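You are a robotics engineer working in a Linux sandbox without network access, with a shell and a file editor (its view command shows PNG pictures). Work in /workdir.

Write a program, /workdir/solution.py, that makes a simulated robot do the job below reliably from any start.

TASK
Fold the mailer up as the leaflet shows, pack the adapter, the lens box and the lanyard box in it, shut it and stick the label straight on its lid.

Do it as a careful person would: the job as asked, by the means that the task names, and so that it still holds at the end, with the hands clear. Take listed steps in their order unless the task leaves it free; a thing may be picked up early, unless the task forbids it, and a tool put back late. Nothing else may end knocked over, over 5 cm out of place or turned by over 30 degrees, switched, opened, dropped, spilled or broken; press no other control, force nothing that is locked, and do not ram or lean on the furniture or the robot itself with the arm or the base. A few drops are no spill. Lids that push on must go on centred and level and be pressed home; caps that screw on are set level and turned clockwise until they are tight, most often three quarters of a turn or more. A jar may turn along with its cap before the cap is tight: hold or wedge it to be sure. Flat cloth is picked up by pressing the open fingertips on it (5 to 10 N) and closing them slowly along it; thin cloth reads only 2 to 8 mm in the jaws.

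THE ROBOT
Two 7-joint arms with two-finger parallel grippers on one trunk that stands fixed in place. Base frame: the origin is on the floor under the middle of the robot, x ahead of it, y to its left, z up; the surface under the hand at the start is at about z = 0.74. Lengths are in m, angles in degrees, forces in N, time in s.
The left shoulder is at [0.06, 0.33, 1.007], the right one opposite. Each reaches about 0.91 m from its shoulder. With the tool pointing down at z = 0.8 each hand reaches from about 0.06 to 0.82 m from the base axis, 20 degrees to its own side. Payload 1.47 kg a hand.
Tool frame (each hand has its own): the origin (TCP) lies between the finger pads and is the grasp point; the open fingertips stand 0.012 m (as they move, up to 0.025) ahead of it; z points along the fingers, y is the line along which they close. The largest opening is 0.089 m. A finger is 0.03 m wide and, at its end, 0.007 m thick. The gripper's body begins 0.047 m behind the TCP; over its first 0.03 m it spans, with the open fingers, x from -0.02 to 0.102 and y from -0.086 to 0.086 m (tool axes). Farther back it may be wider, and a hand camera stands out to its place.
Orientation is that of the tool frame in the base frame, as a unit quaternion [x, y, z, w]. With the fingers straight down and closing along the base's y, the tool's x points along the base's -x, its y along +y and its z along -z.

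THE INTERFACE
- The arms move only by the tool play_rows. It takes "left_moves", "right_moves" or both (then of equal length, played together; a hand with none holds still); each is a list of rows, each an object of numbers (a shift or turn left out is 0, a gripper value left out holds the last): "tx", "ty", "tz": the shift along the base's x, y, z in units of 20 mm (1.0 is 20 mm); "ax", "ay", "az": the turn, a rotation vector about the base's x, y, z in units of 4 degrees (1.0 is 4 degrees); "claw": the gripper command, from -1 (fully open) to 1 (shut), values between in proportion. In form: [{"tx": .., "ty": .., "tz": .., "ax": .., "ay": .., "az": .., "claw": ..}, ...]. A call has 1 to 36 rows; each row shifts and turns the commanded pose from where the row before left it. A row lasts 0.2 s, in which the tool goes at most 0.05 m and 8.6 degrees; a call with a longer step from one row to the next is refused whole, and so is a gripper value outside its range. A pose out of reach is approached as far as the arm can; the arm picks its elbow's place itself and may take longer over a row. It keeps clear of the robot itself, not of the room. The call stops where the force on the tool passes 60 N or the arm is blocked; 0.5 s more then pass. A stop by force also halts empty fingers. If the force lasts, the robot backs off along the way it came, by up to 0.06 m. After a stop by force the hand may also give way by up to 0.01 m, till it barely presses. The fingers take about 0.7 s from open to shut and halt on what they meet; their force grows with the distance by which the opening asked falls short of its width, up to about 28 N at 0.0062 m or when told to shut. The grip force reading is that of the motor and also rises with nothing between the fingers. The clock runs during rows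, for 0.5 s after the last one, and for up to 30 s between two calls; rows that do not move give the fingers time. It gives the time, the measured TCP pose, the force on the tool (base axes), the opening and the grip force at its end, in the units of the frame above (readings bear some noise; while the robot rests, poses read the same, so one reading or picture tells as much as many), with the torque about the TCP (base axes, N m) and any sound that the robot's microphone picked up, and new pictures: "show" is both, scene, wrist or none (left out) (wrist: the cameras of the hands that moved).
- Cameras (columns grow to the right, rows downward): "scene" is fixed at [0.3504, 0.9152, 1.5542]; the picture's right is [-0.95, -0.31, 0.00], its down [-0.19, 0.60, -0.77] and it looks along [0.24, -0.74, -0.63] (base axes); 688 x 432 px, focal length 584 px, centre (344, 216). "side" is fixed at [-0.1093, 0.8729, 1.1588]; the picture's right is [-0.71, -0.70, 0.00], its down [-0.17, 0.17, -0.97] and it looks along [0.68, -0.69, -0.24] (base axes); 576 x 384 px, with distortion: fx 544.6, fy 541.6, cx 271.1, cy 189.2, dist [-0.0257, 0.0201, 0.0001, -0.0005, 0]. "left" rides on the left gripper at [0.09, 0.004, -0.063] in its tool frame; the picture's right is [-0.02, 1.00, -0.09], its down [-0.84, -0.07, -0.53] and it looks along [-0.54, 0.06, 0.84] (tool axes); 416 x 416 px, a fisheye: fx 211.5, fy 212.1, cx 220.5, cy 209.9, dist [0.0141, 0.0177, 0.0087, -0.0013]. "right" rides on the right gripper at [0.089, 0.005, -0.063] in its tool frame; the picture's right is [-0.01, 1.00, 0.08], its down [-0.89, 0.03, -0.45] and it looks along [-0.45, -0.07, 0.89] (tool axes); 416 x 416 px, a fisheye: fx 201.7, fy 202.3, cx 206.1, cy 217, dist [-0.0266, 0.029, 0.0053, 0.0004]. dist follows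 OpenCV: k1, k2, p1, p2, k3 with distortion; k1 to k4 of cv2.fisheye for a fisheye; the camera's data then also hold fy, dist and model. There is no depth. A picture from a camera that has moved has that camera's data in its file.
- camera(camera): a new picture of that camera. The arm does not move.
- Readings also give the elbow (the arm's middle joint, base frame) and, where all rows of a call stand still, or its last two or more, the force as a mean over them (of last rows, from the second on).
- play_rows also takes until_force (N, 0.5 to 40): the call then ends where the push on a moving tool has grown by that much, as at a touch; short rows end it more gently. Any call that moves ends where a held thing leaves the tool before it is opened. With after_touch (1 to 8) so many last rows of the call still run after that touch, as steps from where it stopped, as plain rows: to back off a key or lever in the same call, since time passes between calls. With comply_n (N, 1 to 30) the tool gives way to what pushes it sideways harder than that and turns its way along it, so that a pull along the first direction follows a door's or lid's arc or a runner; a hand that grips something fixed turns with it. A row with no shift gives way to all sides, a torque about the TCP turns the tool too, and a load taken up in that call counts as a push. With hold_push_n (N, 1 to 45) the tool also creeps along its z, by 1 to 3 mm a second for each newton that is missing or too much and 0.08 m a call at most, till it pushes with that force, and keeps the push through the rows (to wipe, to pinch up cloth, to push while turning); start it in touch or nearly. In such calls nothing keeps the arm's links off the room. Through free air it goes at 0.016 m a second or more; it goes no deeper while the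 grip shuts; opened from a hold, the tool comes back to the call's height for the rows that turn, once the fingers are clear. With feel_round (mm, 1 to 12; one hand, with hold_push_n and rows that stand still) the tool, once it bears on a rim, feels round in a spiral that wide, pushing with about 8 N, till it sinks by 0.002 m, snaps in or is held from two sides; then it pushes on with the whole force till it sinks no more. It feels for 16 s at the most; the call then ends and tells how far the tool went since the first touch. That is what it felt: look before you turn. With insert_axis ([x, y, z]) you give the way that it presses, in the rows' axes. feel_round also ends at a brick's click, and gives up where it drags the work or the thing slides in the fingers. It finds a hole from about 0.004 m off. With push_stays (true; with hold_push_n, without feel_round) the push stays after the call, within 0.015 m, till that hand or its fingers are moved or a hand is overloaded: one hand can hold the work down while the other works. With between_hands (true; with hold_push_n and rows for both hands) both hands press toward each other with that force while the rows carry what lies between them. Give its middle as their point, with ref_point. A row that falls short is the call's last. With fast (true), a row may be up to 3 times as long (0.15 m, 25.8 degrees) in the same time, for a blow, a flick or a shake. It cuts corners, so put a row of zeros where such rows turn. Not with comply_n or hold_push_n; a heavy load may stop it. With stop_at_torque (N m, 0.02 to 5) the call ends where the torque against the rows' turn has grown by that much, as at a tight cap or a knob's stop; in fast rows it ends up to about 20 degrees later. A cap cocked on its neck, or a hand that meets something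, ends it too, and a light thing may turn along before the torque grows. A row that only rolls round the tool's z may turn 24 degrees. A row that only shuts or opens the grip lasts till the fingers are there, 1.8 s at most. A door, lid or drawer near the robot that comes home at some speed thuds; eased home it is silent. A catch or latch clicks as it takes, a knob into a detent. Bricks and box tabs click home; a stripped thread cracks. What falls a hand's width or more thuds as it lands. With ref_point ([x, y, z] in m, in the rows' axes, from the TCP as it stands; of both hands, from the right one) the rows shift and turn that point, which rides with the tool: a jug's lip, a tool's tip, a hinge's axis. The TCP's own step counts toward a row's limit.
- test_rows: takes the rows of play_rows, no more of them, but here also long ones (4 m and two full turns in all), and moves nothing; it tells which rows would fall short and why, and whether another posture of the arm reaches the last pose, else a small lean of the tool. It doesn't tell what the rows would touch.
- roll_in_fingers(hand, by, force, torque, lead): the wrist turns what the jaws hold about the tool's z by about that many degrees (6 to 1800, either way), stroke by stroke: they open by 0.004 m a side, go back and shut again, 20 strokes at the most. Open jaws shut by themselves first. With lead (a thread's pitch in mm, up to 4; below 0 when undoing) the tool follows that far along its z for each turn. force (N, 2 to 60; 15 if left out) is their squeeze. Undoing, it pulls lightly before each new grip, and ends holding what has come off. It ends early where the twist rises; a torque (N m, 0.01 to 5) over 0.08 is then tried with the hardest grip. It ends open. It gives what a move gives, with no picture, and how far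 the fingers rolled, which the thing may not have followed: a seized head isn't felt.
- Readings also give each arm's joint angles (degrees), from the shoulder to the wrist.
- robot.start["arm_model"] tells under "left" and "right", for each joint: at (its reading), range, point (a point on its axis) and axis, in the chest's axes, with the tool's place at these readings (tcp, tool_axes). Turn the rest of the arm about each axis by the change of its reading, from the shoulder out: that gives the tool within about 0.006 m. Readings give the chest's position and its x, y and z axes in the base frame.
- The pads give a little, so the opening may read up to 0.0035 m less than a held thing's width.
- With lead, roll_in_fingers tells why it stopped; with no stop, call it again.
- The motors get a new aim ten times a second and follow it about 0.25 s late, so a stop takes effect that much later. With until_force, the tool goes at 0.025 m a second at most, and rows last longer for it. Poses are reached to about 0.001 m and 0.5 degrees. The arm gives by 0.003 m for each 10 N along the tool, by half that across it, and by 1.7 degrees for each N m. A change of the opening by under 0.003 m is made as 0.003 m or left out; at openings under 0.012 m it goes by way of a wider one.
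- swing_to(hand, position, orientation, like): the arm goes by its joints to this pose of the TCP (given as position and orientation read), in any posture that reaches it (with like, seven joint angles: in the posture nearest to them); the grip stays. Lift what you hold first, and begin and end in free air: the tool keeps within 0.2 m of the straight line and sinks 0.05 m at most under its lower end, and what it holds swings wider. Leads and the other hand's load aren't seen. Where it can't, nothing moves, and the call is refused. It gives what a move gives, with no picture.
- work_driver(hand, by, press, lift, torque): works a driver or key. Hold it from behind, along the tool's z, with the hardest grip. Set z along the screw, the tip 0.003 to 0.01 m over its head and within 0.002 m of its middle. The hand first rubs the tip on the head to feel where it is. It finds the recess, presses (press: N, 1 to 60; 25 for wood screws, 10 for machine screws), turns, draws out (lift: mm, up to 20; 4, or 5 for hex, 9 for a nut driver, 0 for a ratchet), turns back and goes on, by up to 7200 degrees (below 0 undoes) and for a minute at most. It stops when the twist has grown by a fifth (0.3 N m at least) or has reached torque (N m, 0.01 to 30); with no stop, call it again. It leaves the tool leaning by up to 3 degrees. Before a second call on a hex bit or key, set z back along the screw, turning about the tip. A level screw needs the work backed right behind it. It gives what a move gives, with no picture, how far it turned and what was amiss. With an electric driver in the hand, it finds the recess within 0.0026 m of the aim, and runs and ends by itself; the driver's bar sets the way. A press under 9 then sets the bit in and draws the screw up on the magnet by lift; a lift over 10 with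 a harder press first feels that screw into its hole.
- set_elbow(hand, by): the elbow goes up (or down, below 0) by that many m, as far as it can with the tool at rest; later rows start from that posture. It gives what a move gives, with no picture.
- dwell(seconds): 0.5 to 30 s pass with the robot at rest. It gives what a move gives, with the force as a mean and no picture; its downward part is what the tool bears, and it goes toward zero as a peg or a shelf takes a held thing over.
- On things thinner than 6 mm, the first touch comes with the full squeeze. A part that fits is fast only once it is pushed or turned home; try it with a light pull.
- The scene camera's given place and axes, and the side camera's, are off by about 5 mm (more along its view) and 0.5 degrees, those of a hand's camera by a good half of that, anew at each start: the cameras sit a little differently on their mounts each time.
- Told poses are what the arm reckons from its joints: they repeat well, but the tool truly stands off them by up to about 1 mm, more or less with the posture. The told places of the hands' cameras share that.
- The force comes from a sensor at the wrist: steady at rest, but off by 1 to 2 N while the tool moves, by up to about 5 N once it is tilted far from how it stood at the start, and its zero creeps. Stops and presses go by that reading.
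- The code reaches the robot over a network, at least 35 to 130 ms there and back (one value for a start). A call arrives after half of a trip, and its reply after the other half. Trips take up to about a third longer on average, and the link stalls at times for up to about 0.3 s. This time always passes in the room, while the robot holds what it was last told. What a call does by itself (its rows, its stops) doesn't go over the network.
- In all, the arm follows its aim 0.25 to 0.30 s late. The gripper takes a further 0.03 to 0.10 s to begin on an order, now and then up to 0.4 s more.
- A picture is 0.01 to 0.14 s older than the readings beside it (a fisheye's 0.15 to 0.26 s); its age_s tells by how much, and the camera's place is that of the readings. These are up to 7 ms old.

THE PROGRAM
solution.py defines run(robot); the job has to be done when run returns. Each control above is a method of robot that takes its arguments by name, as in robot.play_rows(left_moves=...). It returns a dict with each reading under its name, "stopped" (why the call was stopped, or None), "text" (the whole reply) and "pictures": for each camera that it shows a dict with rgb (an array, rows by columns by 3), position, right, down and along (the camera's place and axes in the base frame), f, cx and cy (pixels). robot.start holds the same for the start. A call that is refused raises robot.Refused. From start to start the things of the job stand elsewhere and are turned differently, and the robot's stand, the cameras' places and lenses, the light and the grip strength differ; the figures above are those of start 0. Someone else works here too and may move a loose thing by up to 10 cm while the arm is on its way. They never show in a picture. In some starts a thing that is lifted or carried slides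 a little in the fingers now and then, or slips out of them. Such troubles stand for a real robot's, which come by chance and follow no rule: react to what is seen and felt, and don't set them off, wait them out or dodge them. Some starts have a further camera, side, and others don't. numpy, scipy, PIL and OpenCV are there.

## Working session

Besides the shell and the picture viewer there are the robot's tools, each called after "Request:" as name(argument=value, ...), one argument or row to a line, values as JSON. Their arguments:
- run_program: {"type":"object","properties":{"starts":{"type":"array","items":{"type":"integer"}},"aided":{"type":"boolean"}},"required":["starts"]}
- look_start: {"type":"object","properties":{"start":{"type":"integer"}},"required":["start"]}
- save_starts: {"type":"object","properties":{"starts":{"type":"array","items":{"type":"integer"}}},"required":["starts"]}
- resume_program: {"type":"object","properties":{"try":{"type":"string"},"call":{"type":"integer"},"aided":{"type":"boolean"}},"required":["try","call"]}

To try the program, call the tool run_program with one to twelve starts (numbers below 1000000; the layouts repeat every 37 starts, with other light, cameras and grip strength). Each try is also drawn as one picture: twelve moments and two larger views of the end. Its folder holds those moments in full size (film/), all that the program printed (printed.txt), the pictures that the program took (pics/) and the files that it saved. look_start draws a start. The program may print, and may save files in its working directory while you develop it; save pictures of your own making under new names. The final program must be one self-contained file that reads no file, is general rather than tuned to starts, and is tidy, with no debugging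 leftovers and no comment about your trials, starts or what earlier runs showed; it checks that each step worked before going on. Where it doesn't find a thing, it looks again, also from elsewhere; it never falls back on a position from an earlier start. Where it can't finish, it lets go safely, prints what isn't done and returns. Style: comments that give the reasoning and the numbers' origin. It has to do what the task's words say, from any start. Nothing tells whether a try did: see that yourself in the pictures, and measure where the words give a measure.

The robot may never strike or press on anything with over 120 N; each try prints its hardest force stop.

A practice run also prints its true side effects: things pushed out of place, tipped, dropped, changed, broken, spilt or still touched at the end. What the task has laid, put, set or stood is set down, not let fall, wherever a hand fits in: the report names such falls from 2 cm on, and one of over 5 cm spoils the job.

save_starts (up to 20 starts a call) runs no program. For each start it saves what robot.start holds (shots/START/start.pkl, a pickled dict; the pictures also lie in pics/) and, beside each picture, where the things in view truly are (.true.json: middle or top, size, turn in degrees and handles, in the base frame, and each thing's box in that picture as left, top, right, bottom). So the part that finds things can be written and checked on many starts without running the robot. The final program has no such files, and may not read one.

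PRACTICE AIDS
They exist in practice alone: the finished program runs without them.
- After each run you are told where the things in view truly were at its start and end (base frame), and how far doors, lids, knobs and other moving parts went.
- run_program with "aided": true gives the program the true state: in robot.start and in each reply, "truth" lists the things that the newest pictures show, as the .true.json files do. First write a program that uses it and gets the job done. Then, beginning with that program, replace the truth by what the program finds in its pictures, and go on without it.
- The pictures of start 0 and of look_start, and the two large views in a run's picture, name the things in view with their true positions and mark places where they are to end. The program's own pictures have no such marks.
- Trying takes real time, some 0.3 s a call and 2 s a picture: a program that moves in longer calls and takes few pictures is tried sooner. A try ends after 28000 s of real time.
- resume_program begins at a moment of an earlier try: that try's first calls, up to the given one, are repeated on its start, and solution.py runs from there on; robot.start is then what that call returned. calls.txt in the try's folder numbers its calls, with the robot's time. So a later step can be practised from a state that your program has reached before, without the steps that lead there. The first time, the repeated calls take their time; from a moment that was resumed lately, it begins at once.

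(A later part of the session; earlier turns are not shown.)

```bash
cd /workdir && cat src/e_plan.py; sed -n 1,330p src/f_job.py
```

```text
# ---------------------------------------------------------------- finding room

def area(u_from, u_to, v_from, v_to):
    return dotted([(u_from, v_from, 0), (u_to, v_from, 0), (u_to, v_to, 0), (u_from, v_to, 0)], 25)


def lack(room, wanted):
    """A cost that rises as the room falls short of what is wanted."""
    return (np.maximum(wanted - room, 0) / 10) ** 2


REACH = 700.0  # from a shoulder to the wrist, with some bend left in the elbow
PINCH_U = 203.0  # here an inner side wall is narrow enough for the open jaws
BLANK = np.vstack([dotted(panel.outline, 40) for panel in PANELS.values()])
BASE = area(-HALF_U, HALF_U, -HALF_V, HALF_V)
# What the card and the hands sweep, in the mailer's frame: first within the
# height of the tray's things, then within that of the feeder; last, how far out
# each wrist goes. There is not always room for all at once, so the mailer may
# shift once its left side is up.
FLAT_WORK = (np.vstack([BLANK, area(-165, -90, -105, 170), area(-218, 218, -52, 52)]),
             np.vstack([area(-300, -100, -120, 205), area(-220, -60, 205, 255), area(90, 235, -100, 90)]),
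             {-1: (-305, 195), 1: (115, 25)})
BOX_WORK = (np.vstack([area(-165, 220, -55, 55), area(-150, 165, -105, 105)]),
            np.vstack([area(-250, 285, -115, 115), area(-130, 200, 115, 170)]),
            {-1: (0, 0), 1: (245, 145)})

# A hand that pinches the blank's wall on one side, its camera toward a heading.
Pinch = namedtuple("Pinch", "side wall camera")


class Floorplan:
    """Chooses where the mailer is worked on, and how the blank gets there."""

    CELL, CORNER, CELLS = 3, vec(0, -750), (400, 500)
    X, Y, YAW = np.arange(390, 750, 15), np.arange(-330, 540, 15), np.arange(-180, 180, 7.5)

    def __init__(self, tray, tall, table, shoulders):
        """`tray` and `table` are points that span them; `tall` is a list of such."""
        self.shoulders = shoulders
        self.tall = self._distances(tall)
        self.low = np.minimum(self.tall, self._distances([tray]))
        self.table = -self._distances([table])
        self.x, self.y, self.yaw = np.meshgrid(self.X, self.Y, self.YAW, indexing="ij")

    def _distances(self, things):
        """Each cell's distance from the things' hulls, below 0 within them."""
        taken = np.zeros(self.CELLS, np.uint8)
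        for points in things:
            cells = np.int32(np.round((points[:, :2] - self.CORNER) / self.CELL))
            cv2.fillConvexPoly(taken, cv2.convexHull(cells[:, ::-1].copy()), 1)
        return self.CELL * (ndimage.distance_transform_edt(1 - taken) - ndimage.distance_transform_edt(taken))

    def room(self, distances, points):
        """For each pose of the mailer, the least distance at these points of it."""
        least = np.zeros(self.x.shape)
        for index, yaw in enumerate(self.YAW):
            turned = (points @ turn(UP, yaw).T)[:, :2] - self.CORNER
            rows, columns = (np.clip(np.int32((turned[:, [axis]] + line) / self.CELL + 0.5), 0, self.CELLS[axis] - 1)
                             for axis, line in enumerate((self.X, self.Y)))
            least[..., index] = distances[rows[:, :, None], columns[:, None]].min(axis=0)
        return least

    def _to_shoulder(self, side, u, v):
        """For each pose, the level way from this point of the mailer to a shoulder."""
        return self.shoulders[side][:2, None, None, None] - (self.x + u * cos(self.yaw) - v * sin(self.yaw),
                                                             self.y + u * sin(self.yaw) + v * cos(self.yaw))

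    def work_cost(self, swept):
        """Both arms work at ease on a mailer that faces them half a metre ahead."""
        unease = ((self.x - 505) / 60) ** 2 + (self.y / 80) ** 2 + (wrap(self.yaw + 90) / 15) ** 2
        for side, point in swept[2].items():
            unease += lack(REACH - np.hypot(*self._to_shoulder(side, *point)), 0)
        return (unease + unease**2 / 2 + 3 * lack(self.room(self.low, swept[0]), 12)
                + 3 * lack(self.room(self.tall, swept[1]), 12) + lack(self.room(self.table, BASE), 25))

    def frame(self, node, z):
        return Frame((self.x.flat[node], self.y.flat[node], z), self.yaw.flat[node])

    def distance(self, frame):
        """Each pose's distance from this one; a degree moves the blank's ends by 3 mm."""
        return np.linalg.norm([self.x - frame.origin[0], self.y - frame.origin[1],
                               3 * wrap(self.yaw - frame.yaw)], axis=0)

    def box_place(self, frame):
        return self.frame(np.argmin(self.work_cost(BOX_WORK) + self.distance(frame) / 40), frame.origin[2])

    def free_spot(self, mailer):
        """A clear place on the table to the mailer's left, in easy reach."""
        spot, reach = np.zeros((1, 3)), np.hypot(self.x - self.shoulders[-1][0], self.y - self.shoulders[-1][1])
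        beside = -mailer.local(np.stack([self.x, self.y, 0 * self.x], axis=-1))[..., 0]
        cost = (lack(self.room(self.low, spot), 50) + lack(self.room(self.tall, spot), 120) + lack(beside, 200)
                + lack(self.room(self.table, spot), 40) + ((reach - 560) / 40) ** 2)
        return self.frame(np.argmin(cost), mailer.origin[2]).origin

    def _strain(self, pinch):
        """What it costs to hold the blank so at each pose."""
        u, outward = pinch.wall * PINCH_U, cos(pinch.camera)
        back = self._to_shoulder(pinch.side, u, 0)
        reach = np.hypot(*back)
        # The wrist's last joint meets its stops when the camera points at the shoulder.
        off_stop = np.abs(wrap(self.yaw + pinch.camera - heading(*back)))
        hand = np.vstack([area(u - 25, u + 25, -86, 86), [(u + 110 * outward, 0, 0)]])
        return (lack(2 * (REACH - reach), 36) + lack(reach, 280) + lack(3 * off_stop, 75)
                + lack(self.room(self.tall, hand), 20) + lack(self.room(self.low, area(u - 15, u + 15, -52, 52)), 15))

    def next_carry(self, frame):
        """The pinch and the poses of the first leg of the cheapest way to the
        work place, or None once the blank lies there. The graph has a layer of
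        poses for each pinch, joined by a first one in which the blank lies free."""
        cost, start = self.work_cost(FLAT_WORK) + 0.01 * self.work_cost(BOX_WORK), np.argmin(self.distance(frame))
        if cost.flat[start] < cost.min() + 0.7:
            return None
        crowding = (1 + lack(self.room(self.low, BLANK), 20) ** 2
                    + lack(self.room(self.table, area(-60, 60, 0, 110)), 20) ** 2)
        pinches = [Pinch(*each) for each in product(HAND, HAND, (0, 180))]
        free, links = np.arange(cost.size).reshape(cost.shape), []
        for layer, pinch in enumerate(pinches, 1):
            nodes, strain = free + layer * cost.size, self._strain(pinch) ** 2
            usable, toll = strain < 200, crowding + strain
            links.append((20 + 5 * strain[usable], free[usable], nodes[usable]))
            for axis in range(3):
                joined = usable & np.roll(usable, 1, axis)
                if axis < 2:  # only the yaw wraps round
                    joined[(slice(None),) * axis + (0,)] = False
                links.append(((toll + np.roll(toll, 1, axis))[joined], nodes[joined], np.roll(nodes, 1, axis)[joined]))
        tolls, *ends = map(np.concatenate, zip(*links))
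        graph = sparse.csr_matrix((tolls, ends), shape=[(len(pinches) + 1) * cost.size] * 2)
        _, following = dijkstra(graph, directed=False, indices=np.argmin(cost), return_predecessors=True)
        leg = [following[start]]
        if leg[0] < 0:
            raise Trouble("no hand can bring the blank to a place to work at")
        while following[leg[-1]] >= cost.size:
            leg.append(following[leg[-1]])
        return pinches[leg[0] // cost.size - 1], [self.frame(node % cost.size, frame.origin[2]) for node in leg]


# ---------------------------------------------------------------- looking round

MAILER_SPREADS = {"x": 12, "y": 12, "yaw": 5}
FEEDER_SPREADS = {"x": 10, "y": 10, "yaw": 6}
ITEM_SPREADS = {"x": 8, "y": 8, "yaw": 10, "width": 2, "length": 3, "height": 0.6}
MOUNT_SPREADS = (2, 2, 5, 0.3, 0.3, 0.3)  # the data sheet's errors, most along the view


def arc(first, last, step=10):
    """Angles from just after `first` up to `last`."""
    return np.linspace(first, last, int(abs(last - first) / step) + 2)[1:]


def stay(seconds):
    return Way(rows=round(5 * seconds))


def check(condition, trouble):
    if not condition:
        raise Trouble(trouble)


class Bench:
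    """What is known of the things on the table, and the moves and looks that
    all steps share. A side, -1 or 1, names the left or the right hand."""

    def __init__(self, robot):
        self.robot, self.hands = robot, Hands(robot)
        self.mounts = {hand: np.zeros(6) for hand in HANDS}
        self.mailer = {"z": 740.0}  # its pose and the angles of its creases
        self.feeder = self.tray = self.plan = None
        self.place = None  # the frame in which the mailer is meant to lie
        self.clicks_before = {}  # side: how many had been heard before its wall was rolled in
        self.packed = {}  # name: width
        self.carried = {}  # side: the waypoint at which that hand can safely let go of its load
        self.grip = self.skew = None  # how a thing and the label are held

    @property
    def frame(self):
        return frame_of(self.mailer)

    @property
    def table(self):
        return self.mailer["z"]

    def at(self, side, tip, tool, opening=0.0, frame=None, **details):
        """A waypoint in the mailer's frame, with +u toward that hand's side,
        or in another frame as it is."""
        return self.hands.way(HAND[side], frame or self.frame.mirrored(side), tip, tool, opening, **details)

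    def shifted(self, side, shift, **details):
        return Way(self.hands.command[HAND[side]].position + shift, **details)

    def facing(self, side, point):
        """The frame under a shoulder with v toward a point, and the point's v."""
        shoulder = self.hands.arms[HAND[side]].shoulder[:2]
        out = point[:2] - shoulder
        return Frame((*shoulder, self.table), heading(*out) - 90), np.linalg.norm(out)

    def go(self, side, ways, other=(), **options):
        """Moves a hand, and the other one along. Tells whether a touch ended it."""
        stopped = self.hands.move({HAND[side]: ways, HAND[-side]: other}, **options)
        check(not stopped or "as much as was asked" in stopped, stopped)
        return bool(stopped)

    def travel(self, side, way, height=165, **options):
        """Crosses over to a pose, high enough to dip without meeting the feeder."""
        stopped = self.hands.travel(HAND[side], way, self.table + height, **options)
        check(not stopped, stopped)

    def let_go(self):
        """Takes the load off each hand, opens it unless it carries something,
        and draws it back out of the work."""
        for side, hand in HAND.items():
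            position, tool = self.hands.position(hand), self.hands.tool(hand)
            opening = None if side in self.carried else min(self.hands.opening(hand) + 16, OPEN)
            back = position - 100 * tool[:, 2] * (position[2] < self.table + 220)
            for way in (Way(position, tool, rows=2), Way(opening=opening, rows=2),
                        Way(back, rows=6), Way(back + UP * max(0, self.table + 150 - back[2]))):
                self.hands.move({hand: [way]})

    def put_back(self, side):
        """Lowers a hand's load where it came from until it touches down."""
        way = self.carried.pop(side)._replace(opening=None)
        self.travel(side, way._replace(position=way.position + 45 * UP), 130)
        self.go(side, [way], until_force=4)
        self.let_go()

    def overlook(self, side, x=420, y=190, z=260):
        """Holds a camera high over the table, looking straight down."""
        self.travel(side, self.at(side, (side * y, x, z), aim(90, 0, -30), OPEN, Frame((0, 0, self.table), -90)), 220)

    def park(self, side):
        self.overlook(side, 470, 400, 240)

    def station(self, side):
        """Beside the mailer, where the camera looks down along its walls."""
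        self.travel(side, self.at(side, (200, 0, 125), aim(180, 30)))

    def look(self, side):
        hand = HAND[side]
        self.hands.call(self.robot.dwell, seconds=0.5)  # a picture is up to 0.26 s old
        picture = self.robot.camera(camera=hand)["pictures"][hand]
        return View(picture, hand, self.mounts[hand], self.hands.balls(hand))

    def lookouts(self, sides, views=()):
        """The views at hand, and then new ones from one place after another."""
        if views:
            yield views
        for place in ((420, 190, 260), (500, 340, 280), (560, 160, 280)):
            for side in sides:
                self.overlook(side, *place)
            yield [self.look(side) for side in sides]

    @staticmethod
    def find(name, lookouts, *sought):
        """Searches set after set of views. Returns the values and those views."""
        for views in lookouts:
            found = search(views, *sought)
            if found.match > GOOD_MATCH:
                return found.values, views
        raise Trouble(f"the {name} is not to be seen")

    def locate(self, side, *creases):
        """Takes the mailer's pose and these creases' angles from a new picture.
        If it isn't near where it was, it is searched for."""
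        views, spreads = [self.look(side)], {**MAILER_SPREADS, **dict.fromkeys(creases, 8)}
        values, match = fit(views, "card", mailer_shape, self.mailer, spreads)
        covered = partial(cover, views, "card", mailer_shape)
        for name, angle in product(creases, (0, 45, 90)):
            if match < SURE_MATCH and abs(angle - self.mailer[name]) > 20:
                other = fit(views, "card", mailer_shape, {**self.mailer, name: angle}, spreads)
                if other.match > match + 0.05 and covered(other.values) > covered(values):
                    values, match = other
        if match < GOOD_MATCH:
            before = self.hands.command[HAND[side]]
            values, views = self.find("mailer", self.lookouts([side], views), "card", mailer_shape,
                                      self.mailer, spreads, 20)
            self.travel(side, before)
        self.mailer = values
        return views[0]

    def touch_blank(self, side):
        """The table's height, felt through the panel nearest to that arm."""
        spots = self.frame.point([(0, 0, 0), (0, 150, 0), (-120, 0, 0), (120, 0, 0)])
        frame, ahead = min((self.facing(side, spot) for spot in spots), key=lambda each: abs(each[1] - 500))
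        above = partial(self.at, side, tool=aim(90), frame=frame, corner=DOWN)
        self.travel(side, above((0, ahead, 14)))
        check(self.go(side, [above((0, ahead, -6), rows=14)], until_force=3), "the blank was not felt")
        self.hands.call(self.robot.dwell, seconds=0.5)
        height = self.hands.fingertips(HAND[side])[2] - CARD
        self.go(side, [above((0, ahead, 120))])
        return height

    def calibrate(self, views, spreads):
        """Fits how the cameras sit on the hands, along with the flat blank's
        pose: only the true mounts make views from all sides agree."""
        mounts = {(hand, index): spread for hand in HANDS for index, spread in enumerate(MOUNT_SPREADS)}

        def shape(values, view):
            view.mount[:] = [values[view.hand, index] for index in range(6)]
            return mailer_shape(values, view)

        start = {**self.mailer, **dict.fromkeys(mounts, 0.0)}
        values, match = fit_edges(views, "card", shape, start, {**spreads, **mounts}, start)
        self.mailer = {name: values[name] for name in self.mailer}
        return match > 0.9

    def survey(self):
        """Finds the blank, the table's height and what stands round about."""
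        spreads = {**MAILER_SPREADS, "z": 8}
        self.mailer, views = self.find("blank", self.lookouts((1, -1)), "card", mailer_shape,
                                       {**self.mailer, **dict.fromkeys(PANELS, 0.0)}, spreads, CARD)
        middle = self.frame.point((0, 50, 0))
        near = 1 if middle[1] < 0 else -1
        for side in (-near, near):
            self.park(-side)
            frame, ahead = self.facing(side, middle)
            ahead = min(ahead, 570)
            for tip, tool in (((-30, ahead, 170), aim(180)), ((0, ahead - 40, 130), aim(90, 0, -25)),
                              ((30, ahead, 170), aim(0))):
                self.travel(side, self.at(side, tip, tool, OPEN, frame))
                views.append(self.look(side))
        check(self.calibrate(views, spreads), "the blank moved while it was being looked at")
        self.mailer["z"] = self.touch_blank(near)
        check(self.calibrate(views, MAILER_SPREADS), "the table was not felt where it was seen")
        self.park(near)
        views = [self.look(1), self.look(-1)] + views[:2]
        self.feeder, _ = self.find("label", self.lookouts([1], views[::2]), "dark", feeder_shape,
                                   {"z": self.table}, FEEDER_SPREADS, 50)
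        self.find_tray(views[1::2])
        self.plan = self.floorplan(other_card(views, self.mailer))

    def find_tray(self, views):
        """The floor is as dark as the tray, so it is sought under its row of things."""
        places = []
        for name, size in ITEMS.items():
            item, views = self.find(name, self.lookouts([-1], views), name, block_shape,
                                    sized(self.table + TRAY_FLOOR, size), ITEM_SPREADS, 15)
            places.append(frame_of(item).origin)
        row = max((first - second for first, second in product(places, places)), key=np.linalg.norm)
        under = values_of(Frame(np.mean(places, axis=0), heading(*row[:2]) + 90))
        self.tray = fit(views, "dark", block_shape, {**under, **sized(self.table, TRAY_SIZE)},
                        {**MAILER_SPREADS, "width": 6, "length": 8}).values

    def floorplan(self, leaflet):
        """The table reaches at least round all that stands on it."""
        tray = frame_of(self.tray).point(SQUARE * size_of(self.tray))
        feeder = frame_of(self.feeder).point(SQUARE * FEEDER_SIZE + FEEDER_MIDDLE)
        label = frame_of(self.feeder).point(SQUARE * LABEL_SIZE)
        return Floorplan(tray, [feeder, label, *leaflet], np.vstack([tray, feeder, self.frame.point(0.9 * BLANK)]),
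                         {side: self.hands.arms[hand].shoulder for side, hand in HAND.items()})


# ---------------------------------------------------------------- folding

INWARD = vec(-1, 0, 0)
FORWARD = vec(0, -1, 0)
RAISED = 38  # a wall at this angle has room for a fingertip behind it
UPRIGHT = 74  # from here on, the ears of a wall fit within the side walls


class Folding(Bench):
    """A crease comes to rest at a little over half the angle to which it was
    bent, so what is to stand upright by itself is bent far over and held."""

    def on_face(self, side, angles, panel, u, v, tool, **details):
        """The shut fingertips against the outer face of a folded panel."""
        normal = panel_poses(angles)[panel][0] @ UP
        return self.at(side, folded(angles, panel, u, v, -CARD / 2), tool, corner=normal, **details)

    def pressing(self, side, u, v, force, lean=12, opening=0.0):
        """Waypoints that set the fingertips down softly and hold the card there."""
        above = partial(self.at, side, tool=aim(0, lean), opening=opening, corner=DOWN)
        return [above((u, v, CARD + 14)), above((u, v, CARD + 3), rows=2), above((u, v, CARD - 2), rows=3),
                above((u, v, CARD), push=force, rows=4)]

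    def tipped(self, side, way, degrees, pivot=115):
        """A waypoint that goes along as the mailer is tipped toward that side."""
        point, tipping = self.frame.point((side * pivot, 0, 0)), turn(self.frame.axes[:, 1], side * degrees)
        return way._replace(position=point + tipping @ (way.position - point), tool=tipping @ way.tool)

    def pinch_blank(self, side, wall, camera):
        """Takes an inner side wall by its edges. Returns how to place that grip."""
        def jaws(z=0.0, opening=76.0, frame=None, **details):
            way = self.at(side, (wall * PINCH_U, 0, z), aim(camera), 84, frame or self.frame, **details)
            return way._replace(opening=opening)

        for _ in range(3):  # the blank may be moved while the hand is on its way
            above = jaws(105, OPEN)
            self.travel(side, above)
            self.locate(side)
            if np.linalg.norm(jaws(105).position - above.position) < 10:
                break
        idle = self.hands.force(HAND[side])[2]
        self.go(side, [jaws(90, OPEN), jaws(12, OPEN)])
        for z in (-1.5, -3, -4.5):  # the thin edges are safe only between tips that bear on the table
            self.go(side, [jaws(z, OPEN, rows=4), stay(0.6), jaws(z), PAUSE]); self.note('pinch', side)
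            if self.hands.force(HAND[side])[2] > idle + 2.5:
                break
        check(80 < self.hands.opening(HAND[side]) < 86.5, "the blank's side wall is not in the jaws")
        return jaws

    def place_blank(self):
        """Drags the blank to where both hands have room, facing the robot."""
        for _ in range(6):
            carry = self.plan.next_carry(self.frame)
            if carry is None:
                self.place = self.frame
                return
            pinch, frames = carry
            planned, jaws = self.frame, self.pinch_blank(*pinch)
            if np.linalg.norm(self.frame.origin - planned.origin) < 15:
                # Should it slip out, the hand stops, and it lies about there.
                hand = HAND[pinch.side]
                self.hands.move({hand: [jaws(3)] + [jaws(4, frame=frame) for frame in frames[1:]]}, carrying=True)
                self.mailer.update(values_of(min(frames, key=lambda frame: np.linalg.norm(
                    jaws(4, frame=frame).position - self.hands.position(hand)))))
            self.go(pinch.side, [self.shifted(pinch.side, 3 * DOWN), PAUSE, Way(opening=OPEN),
                                 self.shifted(pinch.side, 12 * UP, rows=2), jaws(125, OPEN)])
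            self.locate(pinch.side)
            self.park(pinch.side)
        raise Trouble("the blank does not follow the hand")

    def strayed(self, allowed=20):
        """Whether a corner of the base is that far from where it is meant to be."""
        return np.linalg.norm(self.frame.point(BASE) - self.place.point(BASE), axis=1).max() > allowed

    def face(self, side, *creases, allowed=20):
        """One hand looks at its side of the mailer while the other stands by.
        A mailer that has strayed is brought back by its front wall, or as a blank."""
        for _ in range(3):
            self.travel(-side, self.aside(-side))
            self.station(side)
            view = self.locate(side, "front", "back", "lid", *creases)
            if not self.strayed(allowed):
                return view
            if self.mailer["front"] < UPRIGHT:
                self.park(-1)
                self.park(1)
                self.place_blank()
            else:
                self.shift_box(-side)
            allowed = max(allowed, 20)
        raise Trouble("the mailer does not stay in its place")

    def shift_box(self, side):
        grip = self.hold(side)
        self.mailer.update(values_of(self.place))
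        self.go(side, [grip._replace(position=grip.position + 2 * UP), self.rim_grip(side, lift=2, rows=8)],
                [Way(), self.at(-side, (200, 0, 125), aim(180, 30), rows=8)], carrying=True)
        self.release(side, self.rim_grip(side))

    def roomy_side(self):
        """The hand with more room between its shoulder and the front wall."""
        return 1 if self.place.point((0, -250, 0))[1] > 0 else -1

    def raise_front(self):
        """One hand lifts its side of the blank, so that the other can take
        the front wall by its faces and turn it up against the table."""
        def astride(angle, opening=0.0, back=0.0, **details):
            tool = aim(180, 0, max(angle, 48) - 90)
            rim = folded({"front": angle}, "front", -30, -HALF_V - WALL, -CARD / 2)
            return self.at(side, rim + (26 - back) * tool[:, 2], tool, opening, pad=FORWARD, **details)

        def lifted(way, degrees=20):
            return self.tipped(side, way, degrees, HALF_U)
```

```bash
cd /workdir && sed -n 331,700p src/f_job.py
```

```text
        side = self.roomy_side()
        self.face(side)
        if self.mailer["front"] > RAISED:
            return
        jaws = self.pinch_blank(-side, -side, 90 - 90 * side)
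        self.go(-side, [lifted(jaws(degrees / 2), degrees) for degrees in arc(0, 20, 5)], carrying=True)
        self.travel(side, lifted(astride(0, 64, 70)))
        self.go(side, [lifted(astride(0, 64, rows=5)), PAUSE]
                + [lifted(astride(angle, 64 - 1.2 * angle)) for angle in arc(0, 48, 8)] + [lifted(astride(48))])
        self.go(side, [lifted(astride(48), degrees) for degrees in arc(20, 0, 2.5)],
                [lifted(jaws(degrees / 2 + 1), degrees) for degrees in arc(20, 0, 2.5)]); self.note('down', side)
        self.go(-side, [jaws(1, OPEN), jaws(12, OPEN, rows=2), jaws(100, OPEN),
                        self.at(-side, (225, 0, 130), aim(180, 30), OPEN)])
        self.go(side, [astride(angle) for angle in arc(48, 100, 8)] + [stay(1.6)]
                + [astride(angle) for angle in arc(100, 56, 8)]
                + [Way(opening=30), astride(56, 30, 70)._replace(opening=None)])
        self.mailer["front"] = 52.0
        self.locate(-side, "front")
        check(self.mailer["front"] > RAISED, "the front wall has not come up")

    def crease_front(self):
        """The ears stop the wall at about 145 degrees, which leaves it at 83."""
        def against(angle, lean, radius, **details):
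            return self.on_face(side, {"front": angle}, "front", 35, -HALF_V - radius, aim(90, 0, -lean), **details)

        side = self.roomy_side()
        self.face(side)
        hold, ready = self.pressing(-side, 45, 25, vec(0, -4, -35), 20), self.at(side, (35, -115, 70), aim(90, 0, -40))
        self.travel(-side, self.at(-side, (90, 25, 100), aim(0, 20)))
        self.travel(side, ready)
        self.go(side, [self.at(side, (35, -104, 22), aim(90, 0, -40))], [self.at(-side, (45, 25, 70), aim(0, 20))] + hold)
        self.go(side, [against(angle, 40, 44) for angle in arc(36, 110, 14)]
                + [against(125, 32, 47), against(138, 25, 50),
                   against(142, 25, 50, push=vec(0, 9, -30), rows=3), stay(4)]); self.note('pressed', side)
        self.go(side, [against(138, 25, 50, rows=2), against(110, 30, 50), against(80, 35, 50), ready])
        self.go(-side, hold[1::-1] + [self.at(-side, (60, 0, 90), aim(0, 15)), self.aside(-side)])
        self.mailer["front"] = 82.0
        self.station(side)
        self.locate(side, "front")
        check(self.mailer["front"] > UPRIGHT, "the front wall does not stay up")

    def rim_grip(self, side, opening=0.0, lift=0.0, **details):
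        """The jaws astride the front wall, above what is packed."""
        u, z, lean = (30, 38, 2) if self.packed else (45, 25, 15)
        return self.at(side, (u, -HALF_V - 0.5, z + lift), aim(0, lean, -1), opening, **details)

    def hold(self, side):
        """Takes the front wall and bears down on it. Returns the grip."""
        self.go(side, [self.at(side, (60, -60, 105), aim(0, 10), 32), self.rim_grip(side, 32, 55),
                       self.rim_grip(side, 32, rows=3), self.rim_grip(side), self.rim_grip(side, push=7 * DOWN)])
        return self.rim_grip(side)

    def release(self, side, grip, opening=32, back=60):
        self.go(side, [grip._replace(rows=2), Way(opening=opening), Way(grip.position - back * grip.tool[:, 2])])

    def aside(self, side):
        """Where a hand waits to hold the front wall."""
        return self.at(side, (190, -70, 130), aim(0, 10), 32)

    def crank(self, angle, radius=162, u=55, lean=(53, -3), camera=180, **details):
        """The left fingertips behind the back wall, lid and tuck, which turn as one."""
        return self.on_face(-1, {"back": angle}, "back", u, HALF_V + radius, aim(camera, *lean), **details)

    def raise_back(self):
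        """Tipping the blank lifts its left side, so that a finger gets under the tuck.
        It stays there afterwards, or the lid's weight might rock the blank back."""
        grip, hold = self.hold(1), self.pressing(1, 45, -16, 30 * DOWN)
        tool = aim(115, 53, -7)  # the hand's narrow side passes the wing
        self.go(1, [self.tipped(1, grip._replace(rows=5), 17)],
                [self.at(-1, (190, 160, 130), aim(140, 40)), self.at(-1, (150, 225, 100), tool)])
        self.go(-1, [self.at(-1, (125, 230, 17), tool), self.at(-1, (58, 230, 17), tool, rows=3)]); self.note('under', -1)
        # The finger levels out as it takes the weight, or the tuck would slide off it.
        self.go(1, [grip._replace(rows=6)], [self.at(-1, (44, 224, 42), aim(120, 72, -7), rows=6)])
        self.release(1, grip)
        self.go(1, [self.at(1, (45, -12, 75), aim(0, 12), rows=3)] + hold); self.note('held', -1)
        self.go(-1, [self.crank(30, 172, 48, (64, -5), 140), self.crank(42, 164, 52, (56, -4), 165)]
                + [self.crank(angle) for angle in arc(45, 95)] + [stay(3)]); self.note('up', -1)
        self.go(-1, [self.crank(angle) for angle in arc(95, 32, 14)])
        self.go(1, hold[1::-1] + [self.at(1, (150, -5, 50), aim(0, 12))])
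        self.mailer["back"] = 42.0
        self.station(1)
        self.locate(1, "back", "lid")
        check(self.mailer["back"] > 28, "the back wall has not come up")

    def fold_back(self):
        """The lid swings over the base, so the right hand holds the blank by its
        side wall. The last push wedges the blank forward: it is made near to that
        hand, whose jaws are open so that the blank can't turn under them."""
        crank = self.crank
        self.face(-1)
        if self.mailer["back"] < 30:
            self.raise_back()
        else:
            self.go(-1, [crank(self.mailer["back"] - 12, u=u) for u in (185, 55)])
        hold = self.pressing(1, 190, 0, vec(0, 5, -35), 12, 62)
        self.travel(1, self.at(1, (190, 0, 100), aim(0, 12), 62), 120)
        self.go(1, hold); self.note('held', -1)
        self.go(-1, [crank(angle) for angle in arc(self.mailer["back"] - 12, 95)]
                + [crank(110, 160, 50, (50, 8)), crank(122, 150, 45, (42, 12)), crank(129, 95, 15, (28, 14)),
                   crank(132, 70, -25, (25, 12)), crank(136, 50, -45, (27, 7)),
                   crank(142, 50, -45, (27, 7), push=vec(0, -9, -30), rows=3), stay(4)]); self.note('pressed', -1)
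        self.go(-1, [crank(136, 50, -45, (27, 7), rows=2), self.at(-1, (-25, 70, 55), aim(180, 38, 5), rows=3),
                     self.at(-1, (30, 130, 70), aim(180, 45), rows=3), self.at(-1, (190, 130, 100), aim(180, 35))])
        self.go(1, hold[1::-1] + [self.at(1, (200, 0, 90), aim(0, 12), 62), self.aside(1)])
        self.mailer.update(back=82.0, lid=0.0)
        self.station(-1)
        self.locate(-1, "back", "lid")
        check(self.mailer["back"] > UPRIGHT, "the back wall does not stay up")

    def fold_ears(self, side):
        """Sweeps each ear in to about 150 degrees. The back wall yields by
        some degrees under that push, and the finger follows it."""
        give = 40 * cos(self.mailer["back"])
        front, behind, back = aim(180, 35), aim(205, 50, -15), aim(165, 55, -15)

        def tips(tool, *places, z=26):
            return [self.at(side, (u, v, z), tool) for u, v in places]

        self.go(side, tips(front, (130, -88), z=80) + tips(front, (122, -88)))
        self.go(side, tips(front, (122, -35), (114, -21), (95, -16), (79, -18), (73, -25)) + [stay(2.4)], stride=18); self.note('front ear', side)
        self.go(side, tips(front, (125, -22)) + tips(behind, (146, 0), (146, 92), z=52) + tips(behind, (124, 92)))
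        self.go(side, tips(behind, (122, 35), (114, 22)) + tips(back, (95, 15), (79, 19 + give), (72, 26 + give))
                + [stay(2.4)], stride=18); self.note('back ear', side)
        self.go(side, tips(back, (90, 22), (125, 22)) + [self.at(side, (190, 0, 110), aim(180, 30))])
        self.station(side)
        ears = [f"{HAND[side]} {end} ear" for end in ("front", "back")]
        self.mailer.update(dict.fromkeys(ears, 85.0))
        view = self.locate(side, "front", "back", "lid")
        print("ears", [flap_angle(view, self.mailer, ear) for ear in ears])
        check(min(flap_angle(view, self.mailer, ear) for ear in ears) > 68, "an ear does not stay in")

    def raise_side(self, side, grip, walls):
        """Tipping the mailer lifts the side wall, so that a finger gets under it."""
        def lifting(u, z, lean, **details):
            tool = aim(180, lean)
            return self.at(side, vec(u, -10, z) - FINGER[0] * tool[:, 0], tool, **details)

        self.go(side, [lifting(245, 120, 53)], [self.tipped(-side, grip._replace(rows=5), 17)])
        self.go(side, [lifting(225, 85, 53, rows=2), lifting(180, 62, 53, rows=3)]); self.note('under', side)
        self.go(side, [lifting(172, 62, 53, rows=5), lifting(148, 82, 50, rows=2), lifting(90, 102, 40, rows=3), stay(2)],
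                [grip._replace(rows=5), self.hands.pushing(HAND[-side], grip, 8 * DOWN)]); self.note('90', side)
        self.go(side, [lifting(160, 95, 35), self.at(side, (200, 0, 125), aim(180, 30))])
        self.mailer.update(zip(walls, (40.0, 0.0, 0.0)))
        self.locate(side, "front", "back", "lid", *walls)
        check(self.mailer[walls[0]] > 20, "the side wall has not come up")

    def hold_back(self, side):
        """Reaches in over the flat ear and under the wing, takes the back wall
        by its end and sets it up. Under 82 degrees its ear is in the side wall's
        way, and over 90 the wing is. Returns the grip."""
        def jaws(angle, back=0.0, opening=0.0, **details):
            tool = turn((1, 0, 0), angle - 90) @ aim(180, 65)
            tip = folded({"back": angle}, "back", 77, HALF_V + 35)
            return self.at(side, tip - back * tool[:, 2], tool, opening, **details)

        now = partial(jaws, self.mailer["back"])
        self.go(side, [self.aside(side)])
        self.travel(side, now(110, 46), 130)
        self.go(side, [now(70, 46), now(0, 46, rows=5), now(), PAUSE, PAUSE, now(push=7 * DOWN, rows=2)]); self.note('on', side)
        self.go(side, [jaws(angle, push=7 * DOWN, rows=2) for angle in arc(self.mailer["back"], 87, 6)]); self.note('upright', side)
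        self.mailer["back"] = 87.0
        self.locate(-side, "front", "back", "lid", HAND[-side] + " outer")
        check(self.mailer["back"] > 81, "the back wall does not come upright")
        return jaws(87)

    def roll_side(self, side, walls):
        """The inner pad leads the wall's end over the ears and down inside;
        the jaws squeeze the double wall and drag its tab into the base's slot,
        and a press from above clicks it home.
        A wall that has sprung out again is curled, and the outer pad brings it up."""
        def astride(u, z, opening, lean=0, pad=INWARD, **details):
            return self.at(side, (u, -6, z), aim(-90, lean) @ turn((0, 1, 0), -8), opening, pad=pad, **details)

        if self.mailer[walls[1]] + self.mailer[walls[2]] < 45:
            over = [astride(u, z, 56) for u, z in ((205, 66), (175, 74), (140, 95), (107, 103), (72, 92))]
            over += [astride(53, 66, 56, -4, rows=3), astride(53, 50, 52, -9, rows=2)]
        else:
            over = [astride(*place, pad=-INWARD, rows=2) for place in (
                (180, 100, 70, 48), (180, 42, 70, 48), (96, 43, 70, 48), (96, 43, 62, 30), (96, 44, 52, 8))]
        clicks = self.clicks_before.setdefault(side, self.hands.clicks)
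        self.go(side, [self.at(side, (215, -15, 100), aim(180)), over[0]])
        self.mailer.update(zip(walls, (50.0, 45.0, 55.0)))
        self.go(side, over, stride=18); self.note('45', side)
        self.go(side, [astride(57, 30, 46, -14)], stride=12); self.note('130', side)
        self.go(side, [astride(69, 21, 34, -14), astride(79, 22, 19, -9), astride(87.5, 26, 6, -2), PAUSE,
                       astride(87.5, 10, 6, -2, rows=6), PAUSE], stride=5); self.note('seat', side)
        self.go(side, [astride(87.5, 20, 6, -2, rows=2), astride(76, 22, 30, rows=2), astride(76, 75, 30), astride(88, 75, 0, -8),
                       astride(88, 63, 0, -8, rows=2), astride(88, 62, 0, -8, push=18 * DOWN, rows=4), stay(2),
                       astride(88, 75, 0, -8, rows=3), astride(110, 120, 0)]); self.note('home', side)
        check(self.hands.clicks > clicks, "the side wall's tab has not clicked home")
        self.mailer.update(dict.fromkeys(walls + [f"{HAND[side]} {end} ear" for end in ("front", "back")], 90.0))
        self.go(side, [self.at(side, (190, -20, 140), aim(-120))])
        self.station(side)

    def fold_side(self, side):
        """Until the first side holds it, the back wall has to be held upright."""
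        first, walls = side < 0, [f"{HAND[side]} {part}" for part in ("outer", "top", "inner")]
        if not first:
            self.place = self.plan.box_place(self.place)
        self.face(side, *walls, allowed=20 if first else 10)
        grip = self.hold(-side)
        if sum(self.mailer[wall] for wall in walls) < 20:
            self.fold_ears(side)
            self.raise_side(side, grip, walls)
        if first:
            self.release(-side, grip)
            grip = self.hold_back(-side)
        self.roll_side(side, walls)
        if first:
            self.release(-side, grip, 46, 110)
        else:
            self.release(-side, grip)
            self.go(-side, [self.aside(-side)])

    def fold_wing(self, side):
        """One finger sweeps the wing forward and round until the jaws pinch it
        against the lid, which that push draws forward from its rest."""
        def jaws(u, v, z=80, lean=60, opening=45, **details):
            return self.at(side, (u, v, z), aim(180, lean), opening, pad=FORWARD, **details)

        self.face(side)
        grip, wing = self.hold(-side), f"{HAND[side]} wing"
        behind = folded(self.mailer, "lid", 0, 140)[1] + 32
        self.go(side, [jaws(185, 50, 100, 50), jaws(165, behind, 84), jaws(120, behind)])
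        self.go(side, [jaws(120, 26), jaws(113, 14), jaws(98, 16, 90, 65), jaws(76, 22, 101, 70, 40),
                       jaws(58, 28, 106, 75, 28), jaws(50, 36, 106, 75, 16), jaws(48, 38, 106, 75, 12), stay(3)], stride=12); self.note('swept', side)
        self.go(side, [jaws(58, 20, 106, 75, 40), jaws(90, 18, 106, 70), jaws(190, 10, 110, 50),
                       self.at(side, (200, 0, 125), aim(180, 30))], stride=25)
        self.mailer[wing] = 92.0
        view = self.locate(side, "back", "lid")
        print("wing", flap_angle(view, self.mailer, wing))
        self.release(-side, grip)
        self.go(-side, [self.at(-side, (60, -70, 120), aim(0, 10), 32), self.aside(-side)])
        check(flap_angle(view, self.mailer, wing) > 85, "the wing does not stay in")

    def backstop(self):
        """The right fingertips behind the back wall, so that the box can't tip or slide back."""
        tool = aim(90, 52, 18)
        return [self.at(1, (190, 65, 120), tool), self.at(1, (130, 78, 70), tool),
                self.at(1, (45, 62, 24), tool, corner=FORWARD),
                self.at(1, (25, HALF_V - 1, 20), tool, corner=FORWARD, rows=3)]

    def set_backstop(self):
        self.travel(1, self.backstop()[0])
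        self.station(-1)
        self.locate(-1, "back", "lid", "tuck")
        self.go(1, self.backstop())

    def crease_tuck(self):
        """Takes the tuck from its side and turns it; the lid follows on its spring."""
        def pinch(lid, tuck, opening=0.0, u=62, v=226, back=90, **details):
            angles = {"back": back, "lid": lid, "tuck": tuck}
            tool = panel_poses(angles)["tuck"][0] @ np.array([[0, 0, -1], [-1, 0, 0], [0, 1, 0]])
            return self.at(-1, folded(angles, "tuck", u, v), tool, opening, **details)

        self.face(-1, "tuck")
        self.set_backstop()
        now = partial(pinch, self.mailer["lid"], self.mailer["tuck"], back=self.mailer["back"])
        self.travel(-1, self.at(-1, (190, 40, 220), aim(0, 80)))
        self.go(-1, [now(45, 130), now(45, rows=3), now()]); self.note('pinched', -1)
        self.go(-1, [pinch(angle / 6, angle) for angle in arc(self.mailer["tuck"], 95, 8)]
                + [pinch(angle, 95) for angle in arc(16, 25, 8)] + [stay(2)]); self.note('tuck', -1)
        self.go(-1, [pinch(angle, 120 - angle) for angle in arc(25, 50, 5)] + [stay(2)]); self.note('lid', -1)
        self.go(-1, [pinch(30, 56, rows=4), pinch(30, 56, 36), pinch(30, 56, 36, 62, 272, rows=2),
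                     pinch(30, 56, 36, 130, 280), self.at(-1, (200, -40, 170), aim(0, 60))])
        self.mailer.update(lid=24.0, tuck=51.0)
        self.go(1, self.backstop()[::-1])
        self.station(-1)
        self.locate(-1, "back", "lid", "tuck")
        check(self.mailer["tuck"] > 35, "the tuck does not stay bent")

    def tuck_in(self):
        """With the jaws astride the lid's corner, the front finger steers the
        tuck behind the front wall; then the back one presses the lid down."""
        def astride(lid, tuck, down, lean, opening, clear=0.0, **details):
            angles = {"back": 90, "lid": max(lid, self.mailer["lid"]), "tuck": max(tuck, self.mailer["tuck"])}
            spot = folded(angles, "tuck", 0, 194.5 + down, -CARD / 2 - clear)
            return self.at(-1, spot, aim(180, 0, lean), opening, pad=FORWARD, **details)

        def on_lid(lid, opening, lean, **details):
            spot = folded({"back": 90, "lid": lid}, "lid", 0, 156.5, -CARD / 2)
            return self.at(-1, spot, aim(180, 0, lean), opening, pad=-FORWARD, **details)

        self.set_backstop()
        self.go(-1, [self.at(-1, (110, -20, 175), aim(180, 15), 60), astride(26, 52, 39, 0, 60, 18),
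                     astride(33, 58, 40, 0, 56, rows=3), PAUSE]); self.note('on', -1)
        self.go(-1, [astride(39, 72, 39, 0, 54), astride(42, 87, 38, 0, 54), astride(44, 103, 37, -2, 50),
                     astride(46, 120, 36, -11, 41), PAUSE], stride=6); self.note('114', -1)
        self.go(-1, [astride(54, 120, 36, -19, 41), astride(62, 118, 35, -24, 41), PAUSE], stride=6); self.note('in', -1)
        self.go(-1, [on_lid(68, 41, -17), on_lid(74, 42, -10), on_lid(80, 46, -4), on_lid(93, 46, 0), PAUSE], stride=4); self.note('down', -1)
        self.go(-1, [on_lid(80, 46, 0, rows=2), self.at(-1, (0, -28, 110), aim(180), 46)],
                [stay(1)] + self.backstop()[::-1])
        self.mailer.update(back=91.0, lid=85.0, tuck=92.0)

    def look_at_lid(self):
        """From behind, the lid's front edge stands out against the table."""
        self.travel(-1, self.at(-1, (0, 0, 115), aim(90)), 115)
        self.locate(-1, "lid")

    def shut_lid(self):
        """The tuck is some 25 mm deep in the mailer, and stays, with the lid at 70 degrees."""
        if self.mailer["lid"] < 68:
            self.tuck_in()
        self.look_at_lid()
        check(self.mailer["lid"] > 68, "the tuck has not stayed in")
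        above = partial(self.at, -1, tool=aim(90))
        self.go(-1, [above((0, -24, 92)), above((0, -24, BOX_TOP - 3), rows=8),
                     above((0, -24, BOX_TOP - 3), push=12 * DOWN, rows=3), stay(1.4)]); self.note('home', -1)
        pressed = self.hands.fingertips("left")[2] - self.table
        self.go(-1, [above((0, -24, 70), rows=3), above((0, -24, 115))])
        self.mailer.update(lid=88.0, tuck=90.0)
        self.look_at_lid()
        check(pressed < BOX_TOP + 2 and self.mailer["lid"] > 85, "the lid is not down")
        self.mailer["lid"] = 91.0
```

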